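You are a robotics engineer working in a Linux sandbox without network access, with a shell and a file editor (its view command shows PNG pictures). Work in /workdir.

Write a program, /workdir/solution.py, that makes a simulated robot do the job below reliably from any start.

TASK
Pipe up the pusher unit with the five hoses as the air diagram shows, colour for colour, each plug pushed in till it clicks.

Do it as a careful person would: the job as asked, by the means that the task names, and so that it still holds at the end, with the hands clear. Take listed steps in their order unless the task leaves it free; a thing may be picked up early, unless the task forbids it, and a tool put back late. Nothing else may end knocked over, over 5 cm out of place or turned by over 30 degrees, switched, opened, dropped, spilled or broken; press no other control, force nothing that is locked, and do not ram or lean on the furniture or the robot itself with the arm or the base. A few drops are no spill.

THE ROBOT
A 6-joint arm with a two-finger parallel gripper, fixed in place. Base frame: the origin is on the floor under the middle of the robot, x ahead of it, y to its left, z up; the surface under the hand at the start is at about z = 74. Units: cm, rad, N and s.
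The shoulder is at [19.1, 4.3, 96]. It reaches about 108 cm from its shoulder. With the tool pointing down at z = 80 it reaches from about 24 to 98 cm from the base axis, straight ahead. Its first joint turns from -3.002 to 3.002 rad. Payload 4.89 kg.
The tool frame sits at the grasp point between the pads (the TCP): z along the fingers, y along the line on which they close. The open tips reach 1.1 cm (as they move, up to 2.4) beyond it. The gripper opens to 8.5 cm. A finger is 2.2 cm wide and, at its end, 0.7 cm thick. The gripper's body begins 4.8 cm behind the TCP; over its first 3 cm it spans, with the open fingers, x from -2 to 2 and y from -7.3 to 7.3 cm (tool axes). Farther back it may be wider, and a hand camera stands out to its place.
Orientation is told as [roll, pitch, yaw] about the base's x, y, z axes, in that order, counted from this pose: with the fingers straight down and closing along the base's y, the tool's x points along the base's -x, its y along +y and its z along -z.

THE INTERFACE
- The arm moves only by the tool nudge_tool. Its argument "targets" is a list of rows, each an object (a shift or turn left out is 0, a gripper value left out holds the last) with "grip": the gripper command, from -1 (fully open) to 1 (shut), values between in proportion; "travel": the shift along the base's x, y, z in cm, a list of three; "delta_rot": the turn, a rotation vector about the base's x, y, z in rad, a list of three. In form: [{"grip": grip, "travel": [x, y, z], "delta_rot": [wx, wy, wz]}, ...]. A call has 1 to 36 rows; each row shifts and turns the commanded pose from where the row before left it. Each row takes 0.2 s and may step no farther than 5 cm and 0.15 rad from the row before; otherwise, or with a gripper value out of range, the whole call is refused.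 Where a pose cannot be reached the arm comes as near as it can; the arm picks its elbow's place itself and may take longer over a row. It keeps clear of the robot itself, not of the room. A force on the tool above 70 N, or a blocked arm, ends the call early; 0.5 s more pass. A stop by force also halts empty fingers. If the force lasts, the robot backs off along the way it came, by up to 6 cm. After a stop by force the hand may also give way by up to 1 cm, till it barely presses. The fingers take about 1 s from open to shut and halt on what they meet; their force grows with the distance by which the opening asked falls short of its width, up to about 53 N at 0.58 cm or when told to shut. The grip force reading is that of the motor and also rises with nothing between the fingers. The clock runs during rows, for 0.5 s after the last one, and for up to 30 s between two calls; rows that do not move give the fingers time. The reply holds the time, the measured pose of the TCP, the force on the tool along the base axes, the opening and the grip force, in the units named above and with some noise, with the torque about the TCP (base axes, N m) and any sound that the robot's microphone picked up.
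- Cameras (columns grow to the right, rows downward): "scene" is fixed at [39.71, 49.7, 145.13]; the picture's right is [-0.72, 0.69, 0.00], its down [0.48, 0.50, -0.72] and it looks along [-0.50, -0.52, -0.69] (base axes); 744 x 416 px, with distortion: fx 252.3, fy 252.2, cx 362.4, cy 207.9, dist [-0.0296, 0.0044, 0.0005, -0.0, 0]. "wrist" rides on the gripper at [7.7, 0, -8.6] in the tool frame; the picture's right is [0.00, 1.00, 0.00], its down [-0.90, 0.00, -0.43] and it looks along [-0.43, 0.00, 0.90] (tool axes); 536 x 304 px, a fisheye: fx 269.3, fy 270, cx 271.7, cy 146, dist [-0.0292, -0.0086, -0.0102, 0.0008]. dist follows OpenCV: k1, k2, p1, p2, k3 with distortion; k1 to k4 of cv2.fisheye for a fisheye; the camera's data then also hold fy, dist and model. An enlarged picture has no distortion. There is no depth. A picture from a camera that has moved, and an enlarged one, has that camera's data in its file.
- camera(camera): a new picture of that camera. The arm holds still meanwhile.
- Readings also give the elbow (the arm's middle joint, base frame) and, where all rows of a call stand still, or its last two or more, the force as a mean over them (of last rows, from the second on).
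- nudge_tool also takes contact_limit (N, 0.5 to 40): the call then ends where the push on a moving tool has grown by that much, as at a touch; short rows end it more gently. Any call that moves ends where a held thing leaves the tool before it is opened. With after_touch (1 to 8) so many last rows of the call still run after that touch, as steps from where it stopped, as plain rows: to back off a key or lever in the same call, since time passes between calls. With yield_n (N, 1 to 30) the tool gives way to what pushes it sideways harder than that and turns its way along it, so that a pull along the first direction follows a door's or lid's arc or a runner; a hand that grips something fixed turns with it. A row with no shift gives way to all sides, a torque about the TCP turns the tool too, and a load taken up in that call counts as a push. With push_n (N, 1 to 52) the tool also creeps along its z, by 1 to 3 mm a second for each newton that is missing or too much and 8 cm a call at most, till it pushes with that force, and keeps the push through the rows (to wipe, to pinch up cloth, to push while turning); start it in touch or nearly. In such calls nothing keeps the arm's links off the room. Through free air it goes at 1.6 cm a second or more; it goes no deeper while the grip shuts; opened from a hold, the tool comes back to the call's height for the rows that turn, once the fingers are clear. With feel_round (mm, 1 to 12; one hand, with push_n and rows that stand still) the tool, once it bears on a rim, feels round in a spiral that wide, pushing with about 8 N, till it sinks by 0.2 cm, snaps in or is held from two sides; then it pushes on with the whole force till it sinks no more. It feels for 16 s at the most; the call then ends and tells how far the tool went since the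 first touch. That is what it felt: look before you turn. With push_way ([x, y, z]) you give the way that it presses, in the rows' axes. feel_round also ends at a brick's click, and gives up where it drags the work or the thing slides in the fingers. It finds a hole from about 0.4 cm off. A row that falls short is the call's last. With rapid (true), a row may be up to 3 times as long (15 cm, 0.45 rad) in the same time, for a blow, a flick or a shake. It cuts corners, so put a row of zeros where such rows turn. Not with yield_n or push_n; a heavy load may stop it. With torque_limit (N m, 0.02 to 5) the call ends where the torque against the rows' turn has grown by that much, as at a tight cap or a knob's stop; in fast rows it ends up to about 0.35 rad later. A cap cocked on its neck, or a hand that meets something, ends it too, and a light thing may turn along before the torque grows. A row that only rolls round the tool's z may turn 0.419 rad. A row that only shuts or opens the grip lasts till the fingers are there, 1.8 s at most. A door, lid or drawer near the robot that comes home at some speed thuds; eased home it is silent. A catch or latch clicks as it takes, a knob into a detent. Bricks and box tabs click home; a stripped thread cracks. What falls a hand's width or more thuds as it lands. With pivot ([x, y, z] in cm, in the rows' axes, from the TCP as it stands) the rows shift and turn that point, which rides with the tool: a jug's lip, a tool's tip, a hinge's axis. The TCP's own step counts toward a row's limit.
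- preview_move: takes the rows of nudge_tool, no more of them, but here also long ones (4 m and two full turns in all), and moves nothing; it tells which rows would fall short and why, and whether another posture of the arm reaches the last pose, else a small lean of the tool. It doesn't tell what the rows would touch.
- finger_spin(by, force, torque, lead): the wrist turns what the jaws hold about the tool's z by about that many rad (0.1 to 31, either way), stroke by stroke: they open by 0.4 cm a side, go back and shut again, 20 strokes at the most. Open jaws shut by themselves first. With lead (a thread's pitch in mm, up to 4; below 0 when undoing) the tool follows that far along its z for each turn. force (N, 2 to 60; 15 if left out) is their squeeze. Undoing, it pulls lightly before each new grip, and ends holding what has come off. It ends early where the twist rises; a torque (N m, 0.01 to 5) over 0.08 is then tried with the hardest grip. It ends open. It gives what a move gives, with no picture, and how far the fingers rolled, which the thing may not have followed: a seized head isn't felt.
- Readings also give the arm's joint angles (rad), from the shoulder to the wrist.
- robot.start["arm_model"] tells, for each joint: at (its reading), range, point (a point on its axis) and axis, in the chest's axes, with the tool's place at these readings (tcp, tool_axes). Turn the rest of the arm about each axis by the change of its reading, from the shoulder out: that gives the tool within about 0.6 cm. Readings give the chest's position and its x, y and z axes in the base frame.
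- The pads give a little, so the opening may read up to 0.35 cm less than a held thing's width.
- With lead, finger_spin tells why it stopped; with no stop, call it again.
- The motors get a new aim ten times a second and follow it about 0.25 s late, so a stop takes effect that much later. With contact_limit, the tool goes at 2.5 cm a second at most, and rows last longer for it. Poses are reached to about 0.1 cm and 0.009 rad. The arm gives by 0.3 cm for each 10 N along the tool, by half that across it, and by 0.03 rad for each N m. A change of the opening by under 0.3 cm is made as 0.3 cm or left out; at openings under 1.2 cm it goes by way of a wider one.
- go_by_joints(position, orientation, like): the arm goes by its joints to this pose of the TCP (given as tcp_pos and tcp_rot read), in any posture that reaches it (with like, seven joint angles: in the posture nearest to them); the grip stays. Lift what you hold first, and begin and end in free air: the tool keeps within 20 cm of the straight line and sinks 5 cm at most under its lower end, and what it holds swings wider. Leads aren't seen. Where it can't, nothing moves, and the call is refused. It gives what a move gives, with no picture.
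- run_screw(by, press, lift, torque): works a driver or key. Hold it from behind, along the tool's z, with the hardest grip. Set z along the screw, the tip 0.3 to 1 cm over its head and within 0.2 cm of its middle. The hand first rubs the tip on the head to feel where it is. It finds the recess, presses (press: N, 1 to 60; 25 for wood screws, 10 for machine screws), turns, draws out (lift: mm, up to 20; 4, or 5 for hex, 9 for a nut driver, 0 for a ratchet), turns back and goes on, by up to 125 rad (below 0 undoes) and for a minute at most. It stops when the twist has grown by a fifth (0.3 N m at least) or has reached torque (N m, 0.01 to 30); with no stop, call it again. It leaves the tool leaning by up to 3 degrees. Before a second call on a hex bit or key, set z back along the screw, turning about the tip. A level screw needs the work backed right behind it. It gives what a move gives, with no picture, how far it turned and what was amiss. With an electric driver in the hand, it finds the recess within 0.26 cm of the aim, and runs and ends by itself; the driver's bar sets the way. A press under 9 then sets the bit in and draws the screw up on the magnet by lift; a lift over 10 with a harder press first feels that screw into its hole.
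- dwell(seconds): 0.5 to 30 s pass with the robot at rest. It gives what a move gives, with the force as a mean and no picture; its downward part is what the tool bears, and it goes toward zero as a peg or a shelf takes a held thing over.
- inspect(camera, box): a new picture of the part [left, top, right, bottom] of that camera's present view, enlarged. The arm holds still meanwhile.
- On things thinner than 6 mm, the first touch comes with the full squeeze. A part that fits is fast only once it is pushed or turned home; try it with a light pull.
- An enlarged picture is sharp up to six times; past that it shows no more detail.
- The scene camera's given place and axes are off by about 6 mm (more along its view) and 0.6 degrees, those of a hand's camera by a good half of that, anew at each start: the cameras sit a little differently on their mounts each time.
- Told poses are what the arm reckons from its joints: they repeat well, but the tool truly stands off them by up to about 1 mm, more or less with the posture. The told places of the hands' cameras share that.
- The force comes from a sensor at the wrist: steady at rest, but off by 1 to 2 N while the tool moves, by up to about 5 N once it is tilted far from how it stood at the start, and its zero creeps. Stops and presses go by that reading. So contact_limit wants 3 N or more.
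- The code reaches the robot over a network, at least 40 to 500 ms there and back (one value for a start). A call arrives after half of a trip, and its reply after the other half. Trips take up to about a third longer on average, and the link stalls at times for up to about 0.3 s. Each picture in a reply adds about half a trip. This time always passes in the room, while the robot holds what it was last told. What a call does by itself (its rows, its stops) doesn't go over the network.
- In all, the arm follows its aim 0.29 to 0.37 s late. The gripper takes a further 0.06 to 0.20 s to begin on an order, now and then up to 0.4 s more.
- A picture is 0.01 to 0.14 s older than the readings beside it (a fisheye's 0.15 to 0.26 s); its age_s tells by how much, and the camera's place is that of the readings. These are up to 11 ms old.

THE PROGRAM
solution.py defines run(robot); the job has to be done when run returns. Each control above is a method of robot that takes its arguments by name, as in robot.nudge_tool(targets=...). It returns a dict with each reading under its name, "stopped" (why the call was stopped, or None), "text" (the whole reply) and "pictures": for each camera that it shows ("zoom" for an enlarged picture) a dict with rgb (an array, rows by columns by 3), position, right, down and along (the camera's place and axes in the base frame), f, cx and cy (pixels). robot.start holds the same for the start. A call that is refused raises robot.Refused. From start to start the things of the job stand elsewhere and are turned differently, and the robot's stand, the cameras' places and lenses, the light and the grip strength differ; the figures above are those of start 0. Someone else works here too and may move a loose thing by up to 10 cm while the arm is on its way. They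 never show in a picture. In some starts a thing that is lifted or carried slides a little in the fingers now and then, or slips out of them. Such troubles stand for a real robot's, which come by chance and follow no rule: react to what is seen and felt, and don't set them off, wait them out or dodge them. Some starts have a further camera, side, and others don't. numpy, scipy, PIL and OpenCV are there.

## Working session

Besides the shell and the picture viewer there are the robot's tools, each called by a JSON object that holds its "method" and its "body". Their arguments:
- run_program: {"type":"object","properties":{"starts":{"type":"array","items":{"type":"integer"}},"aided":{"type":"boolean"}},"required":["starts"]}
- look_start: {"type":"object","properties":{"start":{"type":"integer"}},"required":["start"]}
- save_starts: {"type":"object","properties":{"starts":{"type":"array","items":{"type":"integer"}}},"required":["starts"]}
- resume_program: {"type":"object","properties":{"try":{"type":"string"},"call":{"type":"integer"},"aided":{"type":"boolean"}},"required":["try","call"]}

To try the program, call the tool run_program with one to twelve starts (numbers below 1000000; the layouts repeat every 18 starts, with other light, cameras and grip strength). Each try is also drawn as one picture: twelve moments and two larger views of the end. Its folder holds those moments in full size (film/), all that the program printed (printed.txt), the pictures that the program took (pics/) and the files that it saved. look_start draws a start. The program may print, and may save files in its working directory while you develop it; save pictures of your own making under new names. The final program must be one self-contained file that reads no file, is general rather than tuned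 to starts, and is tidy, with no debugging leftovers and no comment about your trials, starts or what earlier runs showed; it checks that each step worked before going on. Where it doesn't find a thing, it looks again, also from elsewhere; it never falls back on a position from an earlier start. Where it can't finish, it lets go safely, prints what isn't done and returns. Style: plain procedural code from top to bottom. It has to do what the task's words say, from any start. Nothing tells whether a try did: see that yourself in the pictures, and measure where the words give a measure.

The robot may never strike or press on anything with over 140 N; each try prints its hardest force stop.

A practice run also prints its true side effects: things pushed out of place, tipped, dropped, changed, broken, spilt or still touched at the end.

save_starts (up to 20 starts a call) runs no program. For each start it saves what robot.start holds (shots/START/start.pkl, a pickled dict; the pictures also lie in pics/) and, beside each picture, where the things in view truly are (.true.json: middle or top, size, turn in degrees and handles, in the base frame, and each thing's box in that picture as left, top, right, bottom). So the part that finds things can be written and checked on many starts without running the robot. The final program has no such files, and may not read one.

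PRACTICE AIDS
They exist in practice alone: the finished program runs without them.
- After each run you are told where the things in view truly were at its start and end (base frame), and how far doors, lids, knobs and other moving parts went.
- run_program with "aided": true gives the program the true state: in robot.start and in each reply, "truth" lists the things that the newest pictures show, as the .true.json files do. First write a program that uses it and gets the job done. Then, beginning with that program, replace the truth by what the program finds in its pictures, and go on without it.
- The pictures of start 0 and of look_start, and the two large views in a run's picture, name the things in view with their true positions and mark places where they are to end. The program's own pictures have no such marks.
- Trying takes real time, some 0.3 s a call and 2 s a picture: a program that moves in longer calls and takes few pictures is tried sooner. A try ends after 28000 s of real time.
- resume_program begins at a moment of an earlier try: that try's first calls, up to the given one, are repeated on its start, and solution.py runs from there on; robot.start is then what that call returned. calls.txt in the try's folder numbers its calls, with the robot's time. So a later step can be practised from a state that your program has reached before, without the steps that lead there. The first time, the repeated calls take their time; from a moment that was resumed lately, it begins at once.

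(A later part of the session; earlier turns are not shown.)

{"method": "run_program", "body": {"starts": [0,1,2,3,4,5,6,7,8], "aided": true}}

```text
start 0: the program ran to its end; ended at 6 s after 5 calls; force stops 0; side effects: none; picture: runs/006_start0/film.png
truly, at the start (base frame, cm): blue hose middle [71.0, -16.7, 74.4]; blue hose plug middle [83.7, -5.7, 74.7], turned -49.0 degrees; blue hose plug middle [58.4, -27.7, 74.7], turned -49.0 degrees; black hose middle [64.4, -12.1, 74.4]; black hose plug middle [75.1, 0.8, 74.7], turned -39.0 degrees; black hose plug middle [53.8, -25.1, 74.7], turned -39.0 degrees; red hose middle [61.7, -37.1, 74.5]; red hose plug middle [73.5, -25.2, 74.7], turned -49.0 degrees; red hose plug middle [51.5, -50.3, 74.8], turned -41.0 degrees; green hose middle [36.0, -42.7, 74.4]; green hose plug middle [46.7, -29.8, 74.7], turned -39.0 degrees; green hose plug middle [25.4, -55.7, 74.7], turned -39.0 degrees; yellow hose middle [50.4, -48.5, 74.4]; yellow hose plug middle [64.0, -38.8, 74.7], turned -52.0 degrees; yellow hose plug middle [36.1, -57.3, 74.7], turned -61.0 degrees; pusher unit middle [65.1, -45.2, 78.8], turned -135.0 degrees
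truly, at the end (base frame, cm): blue hose middle [71.0, -16.7, 74.4]; blue hose plug middle [83.7, -5.7, 74.7], turned -49.0 degrees; blue hose plug middle [58.4, -27.7, 74.7], turned -49.0 degrees; black hose middle [64.4, -12.1, 74.4]; black hose plug middle [75.1, 0.8, 74.7], turned -39.0 degrees; black hose plug middle [53.8, -25.1, 74.7], turned -39.0 degrees; red hose middle [61.7, -37.1, 74.5]; red hose plug middle [73.5, -25.2, 74.7], turned -49.0 degrees; red hose plug middle [51.5, -50.3, 74.8], turned -41.0 degrees; green hose middle [36.0, -42.7, 74.4]; green hose plug middle [46.7, -29.8, 74.7], turned -39.0 degrees; green hose plug middle [25.4, -55.7, 74.7], turned -39.0 degrees; yellow hose middle [50.4, -48.5, 74.4]; yellow hose plug middle [64.0, -38.8, 74.7], turned -52.0 degrees; yellow hose plug middle [36.1, -57.3, 74.7], turned -61.0 degrees
.02, 0.03, -0.01] | width: 8.52 | grasp_force: 0.0
go [ 40.87 -36.8  114.  ] time: 5.0 | tcp_pos: [40.89, -36.8, 114.01] | tcp_rot: [0.005, 0.002, -0.735] | contact_force: [0.8, 0.1, -0.2] | mean force: [0.97, 0.24, -0.09] | ft_torque: [-0.01, 0.1, 0.0] | width: 8.52 | grasp_force: 0.0
[{'name': 'blue hose', 'centre': [71.0, -16.7, 74.4], 'corners': [[82.1, -7.2, 74.7], [82.1, -7.2, 74.7], [60.0, -26.3, 74.7], [60.0, -26.3, 74.7]], 'top_z': 74.7}, {'name': 'blue hose plug', 'centre': [83.7, -5.7, 74.7], 'size': [1.6, 1.6, 4.7], 'yaw': -49.0, 'tilt': 90, 'foot_top_z': [73.7, 75.8]}, {'name': 'blue hose plug', 'centre': [58.4, -27.7, 74.7], 'size': [1.6, 1.6, 4.7], 'yaw': -49.0, 'tilt': 90, 'foot_top_z': [73.7, 75.8]}, {'name': 'black hose', 'centre': [64.4, -12.1, 74.4], 'corners': [[55.1, -23.4, 74.7], [73.7, -0.9, 74.7], [73.7, -0.9, 74.7], [55.1, -23.4, 74.7]], 'top_z': 74.7}, {'name': 'black hose plug',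 'centre': [75.1, 0.8, 74.7], 'size': [1.6, 1.6, 4.7], 'yaw': -39.0, 'tilt': 90, 'foot_top_z': [73.7, 75.8]}, {'name': 'black hose plug', 'centre': [53.8, -25.1, 74.7], 'size': [1.6, 1.6, 4.7], 'yaw': -39.0, 'tilt': 90, 'foot_top_z': [73.7, 75.8]}, {'name': 'red hose', 'centre': [61.7, -37.1, 74.5], 'corners': [[52.7, -48.6, 74.9], [71.8, -26.6, 74.7], [71.8, -26.6, 74.7], [52.7, -48.6, 74.9]], 'top_z': 74.9}, {'name': 'red hose plug', 'centre': [73.5, -25.2, 74.7], 'size': [1.6, 1.6, 4.7], 'yaw': -49.0, 'tilt': 90, 'foot_top_z': [73.7, 75.8]}, {'name': 'red hose plug', 'centre': [51.5, -50.3, 74.8], 'size': [1.6, 1.6, 4.7], 'yaw': -41.0, 'tilt': 88, 'foot_top_z': [73.6, 75.9]}, {'name': 'green hose', 'centre': [36.0, -42.7, 74.4], 'corners': [[26.8, -54.0, 74.7], [45.3, -31.5, 74.7], [45.3, -31.5, 74.7], [26.8, -54.0, 74.7]], 'top_z': 74.7}, {'name': 'green hose plug', 'centre': [46.7, -29.8, 74.7], 'size': [1.6, 1.6, 4.7], 'yaw': -39.0, 'tilt': 90, 'foot_top_z': [73.7, 75.8]}, {'name': 'green hose plug', 'centre': [25.4, -55.7, 74.7], 'size': [1.6, 1.6, 4.7], 'yaw': -39.0, 'tilt': 90, 'foot_top_z': [73.7, 75.8]}, {'name': 'yellow hose', 'centre': [50.4, -48.5, 74.4], 'corners': [[62.3, -40.1, 74.7], [62.3, -40.1, 74.7], [38.0, -56.3, 74.7], [38.0, -56.3, 74.7]], 'top_z': 74.7}, {'name': 'yellow hose plug', 'centre': [64.0, -38.8, 74.7], 'size': [1.6, 1.6, 4.7], 'yaw': -52.0, 'tilt': 90, 'foot_top_z': [73.7, 75.8]}, {'name': 'yellow hose plug', 'centre': [36.1, -57.3, 74.7], 'size': [1.6, 1.6, 4.7], 'yaw': -61.0, 'tilt': 90, 'foot_top_z': [73.7, 75.8]}]

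start 1: the program ran to its end; ended at 4 s after 5 calls; force stops 0; side effects: none; picture: runs/006_start1/film.png
truly, at the start (base frame, cm): blue hose middle [67.7, -13.1, 74.4]; blue hose plug middle [78.6, -0.4, 74.7], turned -40.0 degrees; blue hose plug middle [56.8, -25.9, 74.7], turned -40.0 degrees; black hose middle [50.1, -19.2, 74.4]; black hose plug middle [63.3, -8.8, 74.7], turned -52.0 degrees; black hose plug middle [37.0, -29.6, 74.7], turned -52.0 degrees; red hose middle [54.0, -31.4, 74.4]; red hose plug middle [65.0, -18.7, 74.7], turned -41.0 degrees; red hose plug middle [43.1, -44.1, 74.7], turned -41.0 degrees; green hose middle [38.7, -41.8, 74.4]; green hose plug middle [47.4, -27.5, 74.7], turned -33.0 degrees; green hose plug middle [30.1, -56.2, 74.7], turned -32.0 degrees; yellow hose middle [32.5, -54.8, 74.8]; yellow hose plug middle [48.6, -50.5, 74.7], turned 100.0 degrees; yellow hose plug middle [17.9, -62.5, 74.7], turned -56.0 degrees; pusher unit middle [57.9, -48.4, 78.8], turned -128.0 degrees
truly, at the end (base frame, cm): blue hose middle [67.7, -13.1, 74.4]; blue hose plug middle [78.6, -0.4, 74.7], turned -40.0 degrees; blue hose plug middle [56.8, -25.9, 74.7], turned -40.0 degrees; black hose middle [50.1, -19.2, 74.4]; black hose plug middle [63.3, -8.8, 74.7], turned -52.0 degrees; black hose plug middle [37.0, -29.6, 74.7], turned -52.0 degrees; red hose middle [54.0, -31.4, 74.4]; red hose plug middle [65.0, -18.7, 74.7], turned -41.0 degrees; red hose plug middle [43.1, -44.1, 74.7], turned -41.0 degrees; green hose middle [38.7, -41.8, 74.4]; green hose plug middle [47.4, -27.5, 74.7], turned -33.0 degrees; green hose plug middle [30.1, -56.2, 74.7], turned -32.0 degrees; yellow hose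 middle [32.5, -54.8, 74.8]; yellow hose plug middle [48.6, -50.5, 74.7], turned 100.0 degrees; yellow hose plug middle [17.9, -62.5, 74.7], turned -56.0 degrees; pusher unit middle [57.9, -48.4, 78.8], turned -128.0 degrees
.007, -0.733] | contact_force: [-0.8, 0.0, 0.3] | mean force: [-0.47, 0.14, 0.27] | ft_torque: [-0.01, -0.11, 0.0] | width: 8.53 | grasp_force: 0.1
[{'name': 'blue hose', 'centre': [67.7, -13.1, 74.4], 'corners': [[58.2, -24.2, 74.7], [77.2, -2.0, 74.7], [77.2, -2.0, 74.7], [58.2, -24.2, 74.7]], 'top_z': 74.7}, {'name': 'blue hose plug', 'centre': [78.6, -0.4, 74.7], 'size': [1.6, 1.6, 4.7], 'yaw': -40.0, 'tilt': 90, 'foot_top_z': [73.7, 75.8]}, {'name': 'blue hose plug', 'centre': [56.8, -25.9, 74.7], 'size': [1.6, 1.6, 4.7], 'yaw': -40.0, 'tilt': 90, 'foot_top_z': [73.7, 75.8]}, {'name': 'black hose', 'centre': [50.1, -19.2, 74.4], 'corners': [[61.6, -10.1, 74.7], [61.6, -10.1, 74.7], [38.7, -28.2, 74.7], [38.7, -28.2, 74.7]], 'top_z': 74.7}, {'name': 'black hose plug', 'centre': [63.3, -8.8, 74.7], 'size': [1.6, 1.6, 4.7], 'yaw': -52.0, 'tilt': 90, 'foot_top_z': [73.7, 75.8]}, {'name': 'black hose plug', 'centre': [37.0, -29.6, 74.7], 'size': [1.6, 1.6, 4.7], 'yaw': -52.0, 'tilt': 90, 'foot_top_z': [73.7, 75.8]}, {'name': 'red hose', 'centre': [54.0, -31.4, 74.4], 'corners': [[44.5, -42.5, 74.7], [63.6, -20.4, 74.7], [63.6, -20.4, 74.7], [44.5, -42.5, 74.7]], 'top_z': 74.7}, {'name': 'red hose plug', 'centre': [65.0, -18.7, 74.7], 'size': [1.6, 1.6, 4.7], 'yaw': -41.0, 'tilt': 90, 'foot_top_z': [73.7, 75.8]}, {'name': 'red hose plug', 'centre': [43.1, -44.1, 74.7], 'size': [1.6, 1.6, 4.7], 'yaw': -41.0, 'tilt': 90, 'foot_top_z': [73.7, 75.8]}, {'name': 'green hose', 'centre': [38.7, -41.8, 74.4], 'corners': [[31.3, -54.4, 74.7], [46.2, -29.3, 74.7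], [46.2, -29.3, 74.7], [31.3, -54.4, 74.7]], 'top_z': 74.7}, {'name': 'green hose plug', 'centre': [47.4, -27.5, 74.7], 'size': [1.6, 1.6, 4.7], 'yaw': -33.0, 'tilt': 90, 'foot_top_z': [73.7, 75.8]}, {'name': 'green hose plug', 'centre': [30.1, -56.2, 74.7], 'size': [1.6, 1.6, 4.7], 'yaw': -32.0, 'tilt': 90, 'foot_top_z': [73.7, 75.8]}, {'name': 'yellow hose', 'centre': [32.5, -54.8, 74.8], 'corners': [[46.5, -50.9, 74.7], [46.5, -50.9, 74.7], [19.7, -61.3, 74.7], [19.7, -61.3, 74.7]], 'top_z': 75.4}, {'name': 'yellow hose plug', 'centre': [48.6, -50.5, 74.7], 'size': [1.6, 1.6, 4.7], 'yaw': 100.0, 'tilt': 90, 'foot_top_z': [73.7, 75.8]}, {'name': 'yellow hose plug', 'centre': [17.9, -62.5, 74.7], 'size': [1.6, 1.6, 4.7], 'yaw': -56.0, 'tilt': 90, 'foot_top_z': [73.7, 75.8]}, {'name': 'pusher unit', 'centre': [57.9, -48.4, 78.8], 'size': [68.6, 7.6, 9.6], 'yaw': -128.0, 'tilt': 0, 'foot_top_z': [74.0, 83.6]}]

start 2: the program ran to its end; ended at 6 s after 5 calls; force stops 0; side effects: none; picture: runs/006_start2/film.png
truly, at the start (base frame, cm): blue hose middle [70.4, -30.7, 74.4]; blue hose plug middle [77.9, -15.7, 74.7], turned -26.0 degrees; blue hose plug middle [63.0, -45.7, 74.7], turned -27.0 degrees; black hose middle [55.2, -24.2, 74.4]; black hose plug middle [67.1, -12.5, 74.7], turned -45.0 degrees; black hose plug middle [43.3, -36.1, 74.7], turned -45.0 degrees; red hose middle [51.4, -46.4, 74.6]; red hose plug middle [64.7, -37.0, 74.7], turned -45.0 degrees; red hose plug middle [35.5, -50.7, 74.7], turned 96.0 degrees; green hose middle [41.3, -56.5, 74.7]; green hose plug middle [48.2, -41.3, 74.8], turned -28.0 degrees; green hose plug middle [32.7, -70.8, 74.7], turned -35.0 degrees; yellow hose middle [36.0, -74.2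, 74.4]; yellow hose plug middle [50.1, -65.0, 74.7], turned -57.0 degrees; yellow hose plug middle [22.1, -83.5, 74.7], turned -57.0 degrees
truly, at the end (base frame, cm): blue hose middle [70.4, -30.7, 74.4]; blue hose plug middle [77.9, -15.7, 74.7], turned -26.0 degrees; blue hose plug middle [63.0, -45.7, 74.7], turned -27.0 degrees; black hose middle [55.2, -24.2, 74.4]; black hose plug middle [67.1, -12.5, 74.7], turned -45.0 degrees; black hose plug middle [43.3, -36.1, 74.7], turned -45.0 degrees; red hose middle [51.4, -46.4, 74.6]; red hose plug middle [64.7, -37.0, 74.7], turned -45.0 degrees; red hose plug middle [35.5, -50.7, 74.7], turned 96.0 degrees; green hose middle [41.3, -56.5, 74.7]; green hose plug middle [48.2, -41.3, 74.8], turned -28.0 degrees; green hose plug middle [32.7, -70.8, 74.7], turned -35.0 degrees; yellow hose middle [36.0, -74.2, 74.4]; yellow hose plug middle [50.1, -65.0, 74.7], turned -57.0 degrees; yellow hose plug middle [22.1, -83.5, 74.7], turned -57.0 degrees
 -0.01] | width: 8.53 | grasp_force: 0.0
go [ 40.87 -36.8  114.  ] time: 5.5 | tcp_pos: [40.93, -36.79, 114.01] | tcp_rot: [0.005, 0.001, -0.74] | contact_force: [-0.5, -0.3, -0.6] | mean force: [0.14, 0.23, -0.42] | ft_torque: [0.03, -0.09, 0.01] | width: 8.53 | grasp_force: 0.1
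[{'name': 'blue hose', 'centre': [70.4, -30.7, 74.4], 'corners': [[63.9, -43.8, 74.7], [77.0, -17.6, 74.7], [77.0, -17.6, 74.7], [63.9, -43.8, 74.7]], 'top_z': 74.7}, {'name': 'blue hose plug', 'centre': [77.9, -15.7, 74.7], 'size': [1.6, 1.6, 4.7], 'yaw': -26.0, 'tilt': 90, 'foot_top_z': [73.7, 75.8]}, {'name': 'blue hose plug', 'centre': [63.0, -45.7, 74.7], 'size': [1.6, 1.6, 4.7], 'yaw': -27.0, 'tilt': 90, 'foot_top_z': [73.7, 75.8]}, {'name': 'black hose', 'centre': [55.2, -24.2, 74.4], 'corners': [[65.6, -14.0, 74.7], [65.6, -14.0, 74.7], [44.8, -34.6, 74.7], [44.8, -34.6, 74.7]], 'top_z': 74.7}, {'name': 'black hose plug', 'centre': [67.1, -12.5, 74.7], 'size': [1.6, 1.6, 4.7], 'yaw': -45.0, 'tilt': 90, 'foot_top_z': [73.7, 75.8]}, {'name': 'black hose plug', 'centre': [43.3, -36.1, 74.7], 'size': [1.6, 1.6, 4.7], 'yaw': -45.0, 'tilt': 90, 'foot_top_z': [73.7, 75.8]}, {'name': 'red hose', 'centre': [51.4, -46.4, 74.6], 'corners': [[63.2, -38.5, 74.7], [63.2, -38.5, 74.7], [37.7, -50.5, 74.7], [37.7, -50.5, 74.7]], 'top_z': 75.1}, {'name': 'red hose plug', 'centre': [64.7, -37.0, 74.7], 'size': [1.6, 1.6, 4.7], 'yaw': -45.0, 'tilt': 90, 'foot_top_z': [73.7, 75.8]}, {'name': 'red hose plug', 'centre': [35.5, -50.7, 74.7], 'size': [1.6, 1.6, 4.7], 'yaw': 96.0, 'tilt': 90, 'foot_top_z': [73.7, 75.8]}, {'name': 'green hose', 'centre': [41.3, -56.5, 74.7], 'corners': [[33.9, -69.1, 74.7], [47.5, -43.3, 74.9], [47.5, -43.3, 74.9], [33.9, -69.1, 74.7]], 'top_z': 75.0}, {'name': 'green hose plug', 'centre': [48.2, -41.3, 74.8], 'size': [1.6, 1.6, 4.7], 'yaw': -28.0, 'tilt': 86, 'foot_top_z': [73.6, 76.0]}, {'name': 'green hose plug', 'centre': [32.7, -70.8, 74.7], 'size': [1.6, 1.6, 4.7], 'yaw': -35.0, 'tilt': 90, 'foot_top_z': [73.7, 75.8]}, {'name': 'yellow hose', 'centre':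 [36.0, -74.2, 74.4], 'corners': [[48.3, -66.2, 74.7], [48.3, -66.2, 74.7], [23.9, -82.3, 74.7], [23.9, -82.3, 74.7]], 'top_z': 74.7}, {'name': 'yellow hose plug', 'centre': [50.1, -65.0, 74.7], 'size': [1.6, 1.6, 4.7], 'yaw': -57.0, 'tilt': 90, 'foot_top_z': [73.7, 75.8]}, {'name': 'yellow hose plug', 'centre': [22.1, -83.5, 74.7], 'size': [1.6, 1.6, 4.7], 'yaw': -57.0, 'tilt': 90, 'foot_top_z': [73.7, 75.8]}]

start 3: the program ran to its end; ended at 7 s after 5 calls; force stops 0; side effects: none; picture: runs/006_start3/film.png
truly, at the start (base frame, cm): blue hose middle [62.9, -32.4, 74.4]; blue hose plug middle [70.8, -17.6, 74.7], turned -26.0 degrees; blue hose plug middle [53.7, -46.4, 74.8], turned -36.0 degrees; black hose middle [55.2, -18.5, 74.4]; black hose plug middle [66.3, -6.0, 74.7], turned -41.0 degrees; black hose plug middle [44.1, -31.1, 74.7], turned -41.0 degrees; red hose middle [48.8, -47.3, 74.5]; red hose plug middle [61.9, -36.9, 74.8], turned -60.0 degrees; red hose plug middle [36.7, -58.8, 74.7], turned -43.0 degrees; green hose middle [20.0, -53.7, 74.4]; green hose plug middle [31.9, -42.0, 74.7], turned -45.0 degrees; green hose plug middle [8.1, -65.5, 74.7], turned -45.0 degrees; yellow hose middle [29.0, -49.5, 74.4]; yellow hose plug middle [37.4, -35.0, 74.7], turned -30.0 degrees; yellow hose plug middle [20.7, -64.0, 74.7], turned -30.0 degrees
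truly, at the end (base frame, cm): blue hose middle [62.9, -32.4, 74.4]; blue hose plug middle [70.8, -17.6, 74.7], turned -26.0 degrees; blue hose plug middle [53.7, -46.4, 74.8], turned -36.0 degrees; black hose middle [55.2, -18.5, 74.4]; black hose plug middle [66.3, -6.0, 74.7], turned -41.0 degrees; black hose plug middle [44.1, -31.1, 74.7], turned -41.0 degrees; red hose middle [48.8, -47.3, 74.5]; red hose plug middle [61.9, -36.9, 74.8], turned -60.0 degrees; red hose plug middle [36.7, -58.8, 74.7], turned -43.0 degrees; green hose middle [20.0, -53.7, 74.4]; green hose plug middle [31.9, -42.0, 74.7], turned -45.0 degrees; green hose plug middle [8.1, -65.5, 74.7], turned -45.0 degrees; yellow hose middle [29.0, -49.5, 74.4]; yellow hose plug middle [37.4, -35.0, 74.7], turned -30.0 degrees; yellow hose plug middle [20.7, -64.0, 74.7], turned -30.0 degrees; pusher unit middle [50.8, -56.3, 78.8], turned -134.0 degrees
006, -0.737] | contact_force: [-0.3, 0.1, -0.3] | mean force: [0.44, 0.39, -0.08] | ft_torque: [-0.01, -0.06, -0.01] | width: 8.51 | grasp_force: 0.0
[{'name': 'blue hose', 'centre': [62.9, -32.4, 74.4], 'corners': [[55.0, -44.7, 74.7], [69.8, -19.5, 74.7], [69.8, -19.5, 74.7], [55.0, -44.7, 74.7]], 'top_z': 74.7}, {'name': 'blue hose plug', 'centre': [70.8, -17.6, 74.7], 'size': [1.6, 1.6, 4.7], 'yaw': -26.0, 'tilt': 90, 'foot_top_z': [73.7, 75.8]}, {'name': 'blue hose plug', 'centre': [53.7, -46.4, 74.8], 'size': [1.6, 1.6, 4.7], 'yaw': -36.0, 'tilt': 91, 'foot_top_z': [73.7, 75.8]}, {'name': 'black hose', 'centre': [55.2, -18.5, 74.4], 'corners': [[45.6, -29.5, 74.7], [64.9, -7.6, 74.7], [64.9, -7.6, 74.7], [45.6, -29.5, 74.7]], 'top_z': 74.7}, {'name': 'black hose plug', 'centre': [66.3, -6.0, 74.7], 'size': [1.6, 1.6, 4.7], 'yaw': -41.0, 'tilt':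 90, 'foot_top_z': [73.7, 75.8]}, {'name': 'black hose plug', 'centre': [44.1, -31.1, 74.7], 'size': [1.6, 1.6, 4.7], 'yaw': -41.0, 'tilt': 90, 'foot_top_z': [73.7, 75.8]}, {'name': 'red hose', 'centre': [48.8, -47.3, 74.5], 'corners': [[60.2, -38.2, 74.9], [60.2, -38.2, 74.9], [38.1, -57.2, 74.7], [38.1, -57.2, 74.7]], 'top_z': 74.9}, {'name': 'red hose plug', 'centre': [61.9, -36.9, 74.8], 'size': [1.6, 1.6, 4.7], 'yaw': -60.0, 'tilt': 87, 'foot_top_z': [73.6, 76.0]}, {'name': 'red hose plug', 'centre': [36.7, -58.8, 74.7], 'size': [1.6, 1.6, 4.7], 'yaw': -43.0, 'tilt': 90, 'foot_top_z': [73.7, 75.8]}, {'name': 'green hose', 'centre': [20.0, -53.7, 74.4], 'corners': [[30.4, -43.5, 74.7], [30.4, -43.5, 74.7], [9.6, -64.0, 74.7], [9.6, -64.0, 74.7]], 'top_z': 74.7}, {'name': 'green hose plug', 'centre': [31.9, -42.0, 74.7], 'size': [1.6, 1.6, 4.7], 'yaw': -45.0, 'tilt': 90, 'foot_top_z': [73.7, 75.8]}, {'name': 'green hose plug', 'centre': [8.1, -65.5, 74.7], 'size': [1.6, 1.6, 4.7], 'yaw': -45.0, 'tilt': 90, 'foot_top_z': [73.7, 75.8]}, {'name': 'yellow hose', 'centre': [29.0, -49.5, 74.4], 'corners': [[21.8, -62.2, 74.7], [36.4, -36.9, 74.7], [36.4, -36.9, 74.7], [21.8, -62.2, 74.7]], 'top_z': 74.7}, {'name': 'yellow hose plug', 'centre': [37.4, -35.0, 74.7], 'size': [1.6, 1.6, 4.7], 'yaw': -30.0, 'tilt': 90, 'foot_top_z': [73.7, 75.8]}, {'name': 'yellow hose plug', 'centre': [20.7, -64.0, 74.7], 'size': [1.6, 1.6, 4.7], 'yaw': -30.0, 'tilt': 90, 'foot_top_z': [73.7, 75.8]}, {'name': 'pusher unit', 'centre': [50.8, -56.3, 78.8], 'size': [68.6, 7.6, 9.6], 'yaw': -134.0, 'tilt': 0, 'foot_top_z': [74.0, 83.6]}]

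start 4: the program ran to its end; ended at 6 s after 5 calls; force stops 0; side effects: none; picture: runs/006_start4/film.png
truly, at the start (base frame, cm): blue hose middle [67.0, -25.5, 74.9]; blue hose plug middle [80.2, -15.2, 74.7], turned -51.0 degrees; blue hose plug middle [52.8, -34.5, 75.7], turned 113.0 degrees; black hose middle [56.2, -10.0, 74.4]; black hose plug middle [68.6, 1.3, 74.7], turned -47.0 degrees; black hose plug middle [43.9, -21.3, 74.7], turned -47.0 degrees; red hose middle [54.2, -36.0, 74.4]; red hose plug middle [65.0, -23.2, 74.7], turned -40.0 degrees; red hose plug middle [43.5, -48.9, 74.7], turned -40.0 degrees; green hose middle [32.1, -43.1, 74.4]; green hose plug middle [44.0, -31.3, 74.7], turned -45.0 degrees; green hose plug middle [20.3, -54.9, 74.7], turned -45.0 degrees; yellow hose middle [49.2, -41.8, 74.8]; yellow hose plug middle [55.4, -26.3, 74.7], turned -18.0 degrees; yellow hose plug middle [40.7, -56.2, 74.7], turned -37.0 degrees
truly, at the end (base frame, cm): blue hose middle [67.0, -25.5, 74.9]; blue hose plug middle [80.2, -15.2, 74.7], turned -51.0 degrees; blue hose plug middle [52.8, -34.5, 75.7], turned 113.0 degrees; black hose middle [56.2, -10.0, 74.4]; black hose plug middle [68.6, 1.3, 74.7], turned -47.0 degrees; black hose plug middle [43.9, -21.3, 74.7], turned -47.0 degrees; red hose middle [54.2, -36.0, 74.4]; red hose plug middle [65.0, -23.2, 74.7], turned -40.0 degrees; red hose plug middle [43.5, -48.9, 74.7], turned -40.0 degrees; green hose middle [32.1, -43.1, 74.4]; green hose plug middle [44.0, -31.3, 74.7], turned -45.0 degrees; green hose plug middle [20.3, -54.9, 74.7], turned -45.0 degrees; yellow hose middle [49.2, -41.8, 74.8]; yellow hose plug middle [55.4, -26.3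, 74.7], turned -18.0 degrees; yellow hose plug middle [40.7, -56.2, 74.7], turned -37.0 degrees
0.06, 0.0] | width: 8.52 | grasp_force: 0.0
go [ 40.87 -36.8  114.  ] time: 4.8 | tcp_pos: [40.83, -36.73, 114.05] | tcp_rot: [-0.002, -0.007, -0.734] | contact_force: [-0.1, 0.4, 0.0] | mean force: [-0.36, -0.38, 0.19] | ft_torque: [-0.06, 0.0, 0.0] | width: 8.52 | grasp_force: 0.0
[{'name': 'blue hose', 'centre': [67.0, -25.5, 74.9], 'corners': [[78.5, -16.6, 74.7], [78.5, -16.6, 74.7], [54.7, -33.4, 75.6], [54.7, -33.4, 75.6]], 'top_z': 75.6}, {'name': 'blue hose plug', 'centre': [80.2, -15.2, 74.7], 'size': [1.6, 1.6, 4.7], 'yaw': -51.0, 'tilt': 90, 'foot_top_z': [73.7, 75.8]}, {'name': 'blue hose plug', 'centre': [52.8, -34.5, 75.7], 'size': [1.6, 1.6, 4.7], 'yaw': 113.0, 'tilt': 93, 'foot_top_z': [74.5, 76.9]}, {'name': 'black hose', 'centre': [56.2, -10.0, 74.4], 'corners': [[67.0, -0.1, 74.7], [67.0, -0.1, 74.7], [45.5, -19.9, 74.7], [45.5, -19.9, 74.7]], 'top_z': 74.7}, {'name': 'black hose plug', 'centre': [68.6, 1.3, 74.7], 'size': [1.6, 1.6, 4.7], 'yaw': -47.0, 'tilt': 90, 'foot_top_z': [73.7, 75.8]}, {'name': 'black hose plug', 'centre': [43.9, -21.3, 74.7], 'size': [1.6, 1.6, 4.7], 'yaw': -47.0, 'tilt': 90, 'foot_top_z': [73.7, 75.8]}, {'name': 'red hose', 'centre': [54.2, -36.0, 74.4], 'corners': [[44.9, -47.2, 74.7], [63.7, -24.9, 74.7], [63.7, -24.9, 74.7], [44.9, -47.2, 74.7]], 'top_z': 74.7}, {'name': 'red hose plug', 'centre': [65.0, -23.2, 74.7], 'size': [1.6, 1.6, 4.7], 'yaw': -40.0, 'tilt': 90, 'foot_top_z': [73.7, 75.8]}, {'name': 'red hose plug', 'centre': [43.5, -48.9, 74.7], 'size': [1.6, 1.6, 4.7], 'yaw': -40.0, 'tilt': 90, 'foot_top_z': [73.7, 75.8]}, {'name': 'green hose', 'centre': [32.1, -43.1, 74.4], 'corners': [[21.8, -53.4, 74.7], [42.4, -32.8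, 74.7], [42.4, -32.8, 74.7], [21.8, -53.4, 74.7]], 'top_z': 74.7}, {'name': 'green hose plug', 'centre': [44.0, -31.3, 74.7], 'size': [1.6, 1.6, 4.7], 'yaw': -45.0, 'tilt': 90, 'foot_top_z': [73.7, 75.8]}, {'name': 'green hose plug', 'centre': [20.3, -54.9, 74.7], 'size': [1.6, 1.6, 4.7], 'yaw': -45.0, 'tilt': 90, 'foot_top_z': [73.7, 75.8]}, {'name': 'yellow hose', 'centre': [49.2, -41.8, 74.8], 'corners': [[42.0, -54.4, 74.7], [54.7, -28.3, 74.7], [54.7, -28.3, 74.7], [42.0, -54.4, 74.7]], 'top_z': 75.0}, {'name': 'yellow hose plug', 'centre': [55.4, -26.3, 74.7], 'size': [1.6, 1.6, 4.7], 'yaw': -18.0, 'tilt': 90, 'foot_top_z': [73.7, 75.8]}, {'name': 'yellow hose plug', 'centre': [40.7, -56.2, 74.7], 'size': [1.6, 1.6, 4.7], 'yaw': -37.0, 'tilt': 90, 'foot_top_z': [73.7, 75.8]}]

start 5: the program ran to its end; ended at 5 s after 5 calls; force stops 0; side effects: none; picture: runs/006_start5/film.png
truly, at the start (base frame, cm): blue hose middle [66.6, -16.8, 74.4]; blue hose plug middle [78.1, -4.6, 74.7], turned -43.0 degrees; blue hose plug middle [55.2, -29.1, 74.7], turned -43.0 degrees; black hose middle [61.8, -9.1, 74.4]; black hose plug middle [74.9, 1.3, 74.7], turned -51.0 degrees; black hose plug middle [48.8, -19.6, 74.7], turned -51.0 degrees; red hose middle [50.8, -36.0, 74.4]; red hose plug middle [61.8, -23.3, 74.7], turned -41.0 degrees; red hose plug middle [39.9, -48.7, 74.7], turned -41.0 degrees; green hose middle [32.0, -39.0, 74.4]; green hose plug middle [43.9, -27.2, 74.7], turned -45.0 degrees; green hose plug middle [20.2, -50.8, 74.7], turned -45.0 degrees; yellow hose middle [34.1, -49.5, 74.4]; yellow hose plug middle [46.4, -38.2, 74.7], turned -47.0 degrees; yellow hose plug middle [21.9, -61.0, 74.7], turned -47.0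 degrees; pusher unit middle [57.9, -46.0, 78.8], turned -128.0 degrees
truly, at the end (base frame, cm): blue hose middle [66.6, -16.8, 74.4]; blue hose plug middle [78.1, -4.6, 74.7], turned -43.0 degrees; blue hose plug middle [55.2, -29.1, 74.7], turned -43.0 degrees; black hose middle [61.8, -9.1, 74.4]; black hose plug middle [74.9, 1.3, 74.7], turned -51.0 degrees; black hose plug middle [48.8, -19.6, 74.7], turned -51.0 degrees; red hose middle [50.8, -36.0, 74.4]; red hose plug middle [61.8, -23.3, 74.7], turned -41.0 degrees; red hose plug middle [39.9, -48.7, 74.7], turned -41.0 degrees; green hose middle [32.0, -39.0, 74.4]; green hose plug middle [43.9, -27.2, 74.7], turned -45.0 degrees; green hose plug middle [20.2, -50.8, 74.7], turned -45.0 degrees; yellow hose middle [34.1, -49.5, 74.4]; yellow hose plug middle [46.4, -38.2, 74.7], turned -47.0 degrees; yellow hose plug middle [21.9, -61.0, 74.7], turned -47.0 degrees; pusher unit middle [57.9, -46.0, 78.8], turned -128.0 degrees
007, -0.003, -0.735] | contact_force: [0.1, 0.8, 0.6] | mean force: [-0.11, 0.46, 0.44] | ft_torque: [-0.09, 0.0, -0.01] | width: 8.53 | grasp_force: 0.0
[{'name': 'blue hose', 'centre': [66.6, -16.8, 74.4], 'corners': [[56.7, -27.6, 74.7], [76.6, -6.2, 74.7], [76.6, -6.2, 74.7], [56.7, -27.6, 74.7]], 'top_z': 74.7}, {'name': 'blue hose plug', 'centre': [78.1, -4.6, 74.7], 'size': [1.6, 1.6, 4.7], 'yaw': -43.0, 'tilt': 90, 'foot_top_z': [73.7, 75.8]}, {'name': 'blue hose plug', 'centre': [55.2, -29.1, 74.7], 'size': [1.6, 1.6, 4.7], 'yaw': -43.0, 'tilt': 90, 'foot_top_z': [73.7, 75.8]}, {'name': 'black hose', 'centre': [61.8, -9.1, 74.4], 'corners': [[73.2, 0.0, 74.7], [73.2, 0.0, 74.7], [50.4, -18.3, 74.7], [50.4, -18.3, 74.7]], 'top_z': 74.7}, {'name': 'black hose plug', 'centre':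 [74.9, 1.3, 74.7], 'size': [1.6, 1.6, 4.7], 'yaw': -51.0, 'tilt': 90, 'foot_top_z': [73.7, 75.8]}, {'name': 'black hose plug', 'centre': [48.8, -19.6, 74.7], 'size': [1.6, 1.6, 4.7], 'yaw': -51.0, 'tilt': 90, 'foot_top_z': [73.7, 75.8]}, {'name': 'red hose', 'centre': [50.8, -36.0, 74.4], 'corners': [[41.3, -47.1, 74.7], [60.4, -24.9, 74.7], [60.4, -24.9, 74.7], [41.3, -47.1, 74.7]], 'top_z': 74.7}, {'name': 'red hose plug', 'centre': [61.8, -23.3, 74.7], 'size': [1.6, 1.6, 4.7], 'yaw': -41.0, 'tilt': 90, 'foot_top_z': [73.7, 75.8]}, {'name': 'red hose plug', 'centre': [39.9, -48.7, 74.7], 'size': [1.6, 1.6, 4.7], 'yaw': -41.0, 'tilt': 90, 'foot_top_z': [73.7, 75.8]}, {'name': 'green hose', 'centre': [32.0, -39.0, 74.4], 'corners': [[21.7, -49.3, 74.7], [42.4, -28.7, 74.7], [42.4, -28.7, 74.7], [21.7, -49.3, 74.7]], 'top_z': 74.7}, {'name': 'green hose plug', 'centre': [43.9, -27.2, 74.7], 'size': [1.6, 1.6, 4.7], 'yaw': -45.0, 'tilt': 90, 'foot_top_z': [73.7, 75.8]}, {'name': 'green hose plug', 'centre': [20.2, -50.8, 74.7], 'size': [1.6, 1.6, 4.7], 'yaw': -45.0, 'tilt': 90, 'foot_top_z': [73.7, 75.8]}, {'name': 'yellow hose', 'centre': [34.1, -49.5, 74.4], 'corners': [[44.8, -39.6, 74.7], [44.8, -39.6, 74.7], [23.4, -59.5, 74.7], [23.4, -59.5, 74.7]], 'top_z': 74.7}, {'name': 'yellow hose plug', 'centre': [46.4, -38.2, 74.7], 'size': [1.6, 1.6, 4.7], 'yaw': -47.0, 'tilt': 90, 'foot_top_z': [73.7, 75.8]}, {'name': 'yellow hose plug', 'centre': [21.9, -61.0, 74.7], 'size': [1.6, 1.6, 4.7], 'yaw': -47.0, 'tilt': 90, 'foot_top_z': [73.7, 75.8]}, {'name': 'pusher unit', 'centre': [57.9, -46.0, 78.8], 'size': [68.6, 7.6, 9.6], 'yaw': -128.0, 'tilt': 0, 'foot_top_z': [74.0, 83.6]}]

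start 6: the program ran to its end; ended at 7 s after 5 calls; force stops 0; side effects: none; picture: runs/006_start6/film.png
truly, at the start (base frame, cm): blue hose middle [70.8, -28.3, 74.4]; blue hose plug middle [83.4, -17.3, 74.7], turned -49.0 degrees; blue hose plug middle [58.2, -39.3, 74.7], turned -49.0 degrees; black hose middle [74.7, -19.1, 74.4]; black hose plug middle [88.2, -9.3, 74.7], turned -54.0 degrees; black hose plug middle [61.2, -29.0, 74.7], turned -54.0 degrees; red hose middle [51.8, -54.7, 74.4]; red hose plug middle [63.8, -43.0, 74.7], turned -46.0 degrees; red hose plug middle [39.8, -66.4, 74.7], turned -46.0 degrees; green hose middle [29.8, -52.0, 74.4]; green hose plug middle [40.5, -39.1, 74.7], turned -40.0 degrees; green hose plug middle [19.1, -64.9, 74.7], turned -40.0 degrees; yellow hose middle [36.4, -64.1, 74.4]; yellow hose plug middle [45.6, -50.1, 74.7], turned -33.0 degrees; yellow hose plug middle [27.3, -78.1, 74.7], turned -33.0 degrees
truly, at the end (base frame, cm): blue hose middle [70.8, -28.3, 74.4]; blue hose plug middle [83.4, -17.3, 74.7], turned -49.0 degrees; blue hose plug middle [58.2, -39.3, 74.7], turned -49.0 degrees; black hose middle [74.7, -19.1, 74.4]; black hose plug middle [88.2, -9.3, 74.7], turned -54.0 degrees; black hose plug middle [61.2, -29.0, 74.7], turned -54.0 degrees; red hose middle [51.8, -54.7, 74.4]; red hose plug middle [63.8, -43.0, 74.7], turned -46.0 degrees; red hose plug middle [39.8, -66.4, 74.7], turned -46.0 degrees; green hose middle [29.8, -52.0, 74.4]; green hose plug middle [40.5, -39.1, 74.7], turned -40.0 degrees; green hose plug middle [19.1, -64.9, 74.7], turned -40.0 degrees; yellow hose middle [36.4, -64.1, 74.4]; yellow hose plug middle [45.6, -50.1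, 74.7], turned -33.0 degrees; yellow hose plug middle [27.3, -78.1, 74.7], turned -33.0 degrees
-0.01] | width: 8.51 | grasp_force: 0.0
go [ 40.87 -36.8  114.  ] time: 6.1 | tcp_pos: [40.91, -36.77, 113.98] | tcp_rot: [-0.005, 0.003, -0.736] | contact_force: [0.0, 0.2, 0.0] | mean force: [0.36, 0.45, -0.02] | ft_torque: [-0.03, -0.02, -0.02] | width: 8.51 | grasp_force: 0.0
[{'name': 'blue hose', 'centre': [70.8, -28.3, 74.4], 'corners': [[81.8, -18.7, 74.7], [81.8, -18.7, 74.7], [59.8, -37.9, 74.7], [59.8, -37.9, 74.7]], 'top_z': 74.7}, {'name': 'blue hose plug', 'centre': [83.4, -17.3, 74.7], 'size': [1.6, 1.6, 4.7], 'yaw': -49.0, 'tilt': 90, 'foot_top_z': [73.7, 75.8]}, {'name': 'blue hose plug', 'centre': [58.2, -39.3, 74.7], 'size': [1.6, 1.6, 4.7], 'yaw': -49.0, 'tilt': 90, 'foot_top_z': [73.7, 75.8]}, {'name': 'black hose', 'centre': [74.7, -19.1, 74.4], 'corners': [[86.5, -10.5, 74.7], [86.5, -10.5, 74.7], [62.9, -27.8, 74.7], [62.9, -27.8, 74.7]], 'top_z': 74.7}, {'name': 'black hose plug', 'centre': [88.2, -9.3, 74.7], 'size': [1.6, 1.6, 4.7], 'yaw': -54.0, 'tilt': 90, 'foot_top_z': [73.7, 75.8]}, {'name': 'black hose plug', 'centre': [61.2, -29.0, 74.7], 'size': [1.6, 1.6, 4.7], 'yaw': -54.0, 'tilt': 90, 'foot_top_z': [73.7, 75.8]}, {'name': 'red hose', 'centre': [51.8, -54.7, 74.4], 'corners': [[62.3, -44.5, 74.7], [62.3, -44.5, 74.7], [41.3, -64.9, 74.7], [41.3, -64.9, 74.7]], 'top_z': 74.7}, {'name': 'red hose plug', 'centre': [63.8, -43.0, 74.7], 'size': [1.6, 1.6, 4.7], 'yaw': -46.0, 'tilt': 90, 'foot_top_z': [73.7, 75.8]}, {'name': 'red hose plug', 'centre': [39.8, -66.4, 74.7], 'size': [1.6, 1.6, 4.7], 'yaw': -46.0, 'tilt': 90, 'foot_top_z': [73.7, 75.8]}, {'name': 'green hose', 'centre': [29.8, -52.0, 74.4], 'corners': [[20.5, -63.2, 74.7], [39.1, -40.8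, 74.7], [39.1, -40.8, 74.7], [20.5, -63.2, 74.7]], 'top_z': 74.7}, {'name': 'green hose plug', 'centre': [40.5, -39.1, 74.7], 'size': [1.6, 1.6, 4.7], 'yaw': -40.0, 'tilt': 90, 'foot_top_z': [73.7, 75.8]}, {'name': 'green hose plug', 'centre': [19.1, -64.9, 74.7], 'size': [1.6, 1.6, 4.7], 'yaw': -40.0, 'tilt': 90, 'foot_top_z': [73.7, 75.8]}, {'name': 'yellow hose', 'centre': [36.4, -64.1, 74.4], 'corners': [[28.4, -76.3, 74.7], [44.4, -51.9, 74.7], [44.4, -51.9, 74.7], [28.4, -76.3, 74.7]], 'top_z': 74.7}, {'name': 'yellow hose plug', 'centre': [45.6, -50.1, 74.7], 'size': [1.6, 1.6, 4.7], 'yaw': -33.0, 'tilt': 90, 'foot_top_z': [73.7, 75.8]}, {'name': 'yellow hose plug', 'centre': [27.3, -78.1, 74.7], 'size': [1.6, 1.6, 4.7], 'yaw': -33.0, 'tilt': 90, 'foot_top_z': [73.7, 75.8]}]

start 7: the program ran to its end; ended at 4 s after 5 calls; force stops 0; side effects: none; picture: runs/006_start7/film.png
truly, at the start (base frame, cm): blue hose middle [74.6, -16.3, 74.4]; blue hose plug middle [88.5, -7.1, 74.7], turned -56.0 degrees; blue hose plug middle [60.7, -25.7, 74.7], turned -56.0 degrees; black hose middle [66.6, -10.5, 74.4]; black hose plug middle [78.7, 1.1, 74.7], turned -46.0 degrees; black hose plug middle [54.6, -22.1, 74.7], turned -46.0 degrees; red hose middle [59.7, -34.7, 74.4]; red hose plug middle [70.8, -22.3, 74.7], turned -37.0 degrees; red hose plug middle [47.0, -45.6, 74.7], turned -53.0 degrees; green hose middle [33.1, -42.0, 74.4]; green hose plug middle [43.4, -28.8, 74.7], turned -38.0 degrees; green hose plug middle [22.8, -55.2, 74.7], turned -38.0 degrees; yellow hose middle [45.7, -52.5, 74.4]; yellow hose plug middle [59.1, -42.5, 74.7], turned -51.0 degrees; yellow hose plug middle [32.2, -62.3, 74.7], turned -54.0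 degrees
truly, at the end (base frame, cm): blue hose middle [74.6, -16.3, 74.4]; blue hose plug middle [88.5, -7.1, 74.7], turned -56.0 degrees; blue hose plug middle [60.7, -25.7, 74.7], turned -56.0 degrees; black hose middle [66.6, -10.5, 74.4]; black hose plug middle [78.7, 1.1, 74.7], turned -46.0 degrees; black hose plug middle [54.6, -22.1, 74.7], turned -46.0 degrees; red hose middle [59.7, -34.7, 74.4]; red hose plug middle [70.8, -22.3, 74.7], turned -37.0 degrees; red hose plug middle [47.0, -45.6, 74.7], turned -53.0 degrees; green hose middle [33.1, -42.0, 74.4]; green hose plug middle [43.4, -28.8, 74.7], turned -38.0 degrees; green hose plug middle [22.8, -55.2, 74.7], turned -38.0 degrees; yellow hose middle [45.7, -52.5, 74.4]; yellow hose plug middle [59.1, -42.5, 74.7], turned -51.0 degrees; yellow hose plug middle [32.2, -62.3, 74.7], turned -54.0 degrees
2, -0.01, -0.01] | width: 8.53 | grasp_force: 0.1
go [ 40.87 -36.8  114.  ] time: 4.2 | tcp_pos: [40.91, -36.8, 113.97] | tcp_rot: [0.0, 0.0, -0.737] | contact_force: [-0.5, -0.2, -0.3] | mean force: [-0.65, -0.46, 0.0] | ft_torque: [0.04, -0.06, -0.02] | width: 8.53 | grasp_force: 0.1
[{'name': 'blue hose', 'centre': [74.6, -16.3, 74.4], 'corners': [[86.7, -8.2, 74.7], [86.7, -8.2, 74.7], [62.4, -24.5, 74.7], [62.4, -24.5, 74.7]], 'top_z': 74.7}, {'name': 'blue hose plug', 'centre': [88.5, -7.1, 74.7], 'size': [1.6, 1.6, 4.7], 'yaw': -56.0, 'tilt': 90, 'foot_top_z': [73.7, 75.8]}, {'name': 'blue hose plug', 'centre': [60.7, -25.7, 74.7], 'size': [1.6, 1.6, 4.7], 'yaw': -56.0, 'tilt': 90, 'foot_top_z': [73.7, 75.8]}, {'name': 'black hose', 'centre': [66.6, -10.5, 74.4], 'corners': [[77.2, -0.4, 74.7], [77.2, -0.4, 74.7], [56.1, -20.6, 74.7], [56.1, -20.6, 74.7]], 'top_z': 74.7}, {'name': 'black hose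 plug', 'centre': [78.7, 1.1, 74.7], 'size': [1.6, 1.6, 4.7], 'yaw': -46.0, 'tilt': 90, 'foot_top_z': [73.7, 75.8]}, {'name': 'black hose plug', 'centre': [54.6, -22.1, 74.7], 'size': [1.6, 1.6, 4.7], 'yaw': -46.0, 'tilt': 90, 'foot_top_z': [73.7, 75.8]}, {'name': 'red hose', 'centre': [59.7, -34.7, 74.4], 'corners': [[48.7, -44.3, 74.7], [69.5, -24.0, 74.7], [69.5, -24.0, 74.7], [48.7, -44.3, 74.7]], 'top_z': 74.7}, {'name': 'red hose plug', 'centre': [70.8, -22.3, 74.7], 'size': [1.6, 1.6, 4.7], 'yaw': -37.0, 'tilt': 90, 'foot_top_z': [73.7, 75.8]}, {'name': 'red hose plug', 'centre': [47.0, -45.6, 74.7], 'size': [1.6, 1.6, 4.7], 'yaw': -53.0, 'tilt': 90, 'foot_top_z': [73.7, 75.8]}, {'name': 'green hose', 'centre': [33.1, -42.0, 74.4], 'corners': [[24.2, -53.5, 74.7], [42.1, -30.5, 74.7], [42.1, -30.5, 74.7], [24.2, -53.5, 74.7]], 'top_z': 74.7}, {'name': 'green hose plug', 'centre': [43.4, -28.8, 74.7], 'size': [1.6, 1.6, 4.7], 'yaw': -38.0, 'tilt': 90, 'foot_top_z': [73.7, 75.8]}, {'name': 'green hose plug', 'centre': [22.8, -55.2, 74.7], 'size': [1.6, 1.6, 4.7], 'yaw': -38.0, 'tilt': 90, 'foot_top_z': [73.7, 75.8]}, {'name': 'yellow hose', 'centre': [45.7, -52.5, 74.4], 'corners': [[57.4, -43.8, 74.7], [57.4, -43.8, 74.7], [33.9, -61.1, 74.7], [33.9, -61.1, 74.7]], 'top_z': 74.7}, {'name': 'yellow hose plug', 'centre': [59.1, -42.5, 74.7], 'size': [1.6, 1.6, 4.7], 'yaw': -51.0, 'tilt': 90, 'foot_top_z': [73.7, 75.8]}, {'name': 'yellow hose plug', 'centre': [32.2, -62.3, 74.7], 'size': [1.6, 1.6, 4.7], 'yaw': -54.0, 'tilt': 90, 'foot_top_z': [73.7, 75.8]}]

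start 8: the program ran to its end; ended at 6 s after 5 calls; force stops 0; side effects: none; picture: runs/006_start8/film.png
truly, at the start (base frame, cm): blue hose middle [70.1, -12.9, 74.5]; blue hose plug middle [84.3, -4.2, 74.7], turned -57.0 degrees; blue hose plug middle [55.2, -20.6, 74.8], turned -72.0 degrees; black hose middle [61.4, -15.2, 74.4]; black hose plug middle [70.6, -1.2, 74.7], turned -33.0 degrees; black hose plug middle [52.3, -29.2, 74.7], turned -33.0 degrees; red hose middle [52.6, -29.3, 75.3]; red hose plug middle [56.7, -13.4, 74.9], turned -33.0 degrees; red hose plug middle [45.1, -44.2, 74.7], turned -35.0 degrees; green hose middle [29.4, -40.6, 74.4]; green hose plug middle [42.1, -29.6, 74.7], turned -49.0 degrees; green hose plug middle [16.7, -51.6, 74.7], turned -49.0 degrees; yellow hose middle [31.3, -46.9, 74.4]; yellow hose plug middle [45.1, -37.3, 74.7], turned -55.0 degrees; yellow hose plug middle [17.7, -56.6, 74.7], turned -55.0 degrees
truly, at the end (base frame, cm): blue hose middle [70.1, -12.9, 74.5]; blue hose plug middle [84.3, -4.2, 74.7], turned -57.0 degrees; blue hose plug middle [55.2, -20.6, 74.8], turned -72.0 degrees; black hose middle [61.4, -15.2, 74.4]; black hose plug middle [70.6, -1.2, 74.7], turned -33.0 degrees; black hose plug middle [52.3, -29.2, 74.7], turned -33.0 degrees; red hose middle [52.6, -29.3, 75.3]; red hose plug middle [56.7, -13.4, 74.9], turned -33.0 degrees; red hose plug middle [45.1, -44.2, 74.7], turned -35.0 degrees; green hose middle [29.4, -40.6, 74.4]; green hose plug middle [42.1, -29.6, 74.7], turned -49.0 degrees; green hose plug middle [16.7, -51.6, 74.7], turned -49.0 degrees; yellow hose middle [31.3, -46.9, 74.4]; yellow hose plug middle [45.1, -37.3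, 74.7], turned -55.0 degrees; yellow hose plug middle [17.7, -56.6, 74.7], turned -55.0 degrees; pusher unit middle [57.5, -43.4, 78.8], turned -135.0 degrees
, 0.004, -0.735] | contact_force: [0.8, 0.3, 0.9] | mean force: [0.38, -0.3, 0.52] | ft_torque: [-0.05, 0.11, -0.02] | width: 8.52 | grasp_force: 0.0
[{'name': 'blue hose', 'centre': [70.1, -12.9, 74.5], 'corners': [[82.5, -5.4, 74.7], [82.5, -5.4, 74.7], [57.2, -19.8, 74.9], [57.2, -19.8, 74.9]], 'top_z': 74.9}, {'name': 'blue hose plug', 'centre': [84.3, -4.2, 74.7], 'size': [1.6, 1.6, 4.7], 'yaw': -57.0, 'tilt': 90, 'foot_top_z': [73.7, 75.8]}, {'name': 'blue hose plug', 'centre': [55.2, -20.6, 74.8], 'size': [1.6, 1.6, 4.7], 'yaw': -72.0, 'tilt': 88, 'foot_top_z': [73.7, 75.9]}, {'name': 'black hose', 'centre': [61.4, -15.2, 74.4], 'corners': [[53.5, -27.4, 74.7], [69.4, -3.0, 74.7], [69.4, -3.0, 74.7], [53.5, -27.4, 74.7]], 'top_z': 74.7}, {'name': 'black hose plug', 'centre': [70.6, -1.2, 74.7], 'size': [1.6, 1.6, 4.7], 'yaw': -33.0, 'tilt': 90, 'foot_top_z': [73.7, 75.8]}, {'name': 'black hose plug', 'centre': [52.3, -29.2, 74.7], 'size': [1.6, 1.6, 4.7], 'yaw': -33.0, 'tilt': 90, 'foot_top_z': [73.7, 75.8]}, {'name': 'red hose', 'centre': [52.6, -29.3, 75.3], 'corners': [[46.4, -42.4, 74.7], [56.4, -15.4, 75.3], [56.4, -15.4, 75.3], [46.4, -42.4, 74.7]], 'top_z': 75.9}, {'name': 'red hose plug', 'centre': [56.7, -13.4, 74.9], 'size': [1.6, 1.6, 4.7], 'yaw': -33.0, 'tilt': 79, 'foot_top_z': [73.5, 76.4]}, {'name': 'red hose plug', 'centre': [45.1, -44.2, 74.7], 'size': [1.6, 1.6, 4.7], 'yaw': -35.0, 'tilt': 90, 'foot_top_z': [73.7, 75.8]}, {'name': 'green hose', 'centre': [29.4, -40.6, 74.4], 'corners': [[40.5, -31.0, 74.7], [40.5, -31.0, 74.7], [18.4, -50.1, 74.7], [18.4, -50.1, 74.7]], 'top_z': 74.7}, {'name':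 'green hose plug', 'centre': [42.1, -29.6, 74.7], 'size': [1.6, 1.6, 4.7], 'yaw': -49.0, 'tilt': 90, 'foot_top_z': [73.7, 75.8]}, {'name': 'green hose plug', 'centre': [16.7, -51.6, 74.7], 'size': [1.6, 1.6, 4.7], 'yaw': -49.0, 'tilt': 90, 'foot_top_z': [73.7, 75.8]}, {'name': 'yellow hose', 'centre': [31.3, -46.9, 74.4], 'corners': [[43.3, -38.5, 74.7], [43.3, -38.5, 74.7], [19.4, -55.4, 74.7], [19.4, -55.4, 74.7]], 'top_z': 74.7}, {'name': 'yellow hose plug', 'centre': [45.1, -37.3, 74.7], 'size': [1.6, 1.6, 4.7], 'yaw': -55.0, 'tilt': 90, 'foot_top_z': [73.7, 75.8]}, {'name': 'yellow hose plug', 'centre': [17.7, -56.6, 74.7], 'size': [1.6, 1.6, 4.7], 'yaw': -55.0, 'tilt': 90, 'foot_top_z': [73.7, 75.8]}, {'name': 'pusher unit', 'centre': [57.5, -43.4, 78.8], 'size': [68.6, 7.6, 9.6], 'yaw': -135.0, 'tilt': 0, 'foot_top_z': [74.0, 83.6]}]
```

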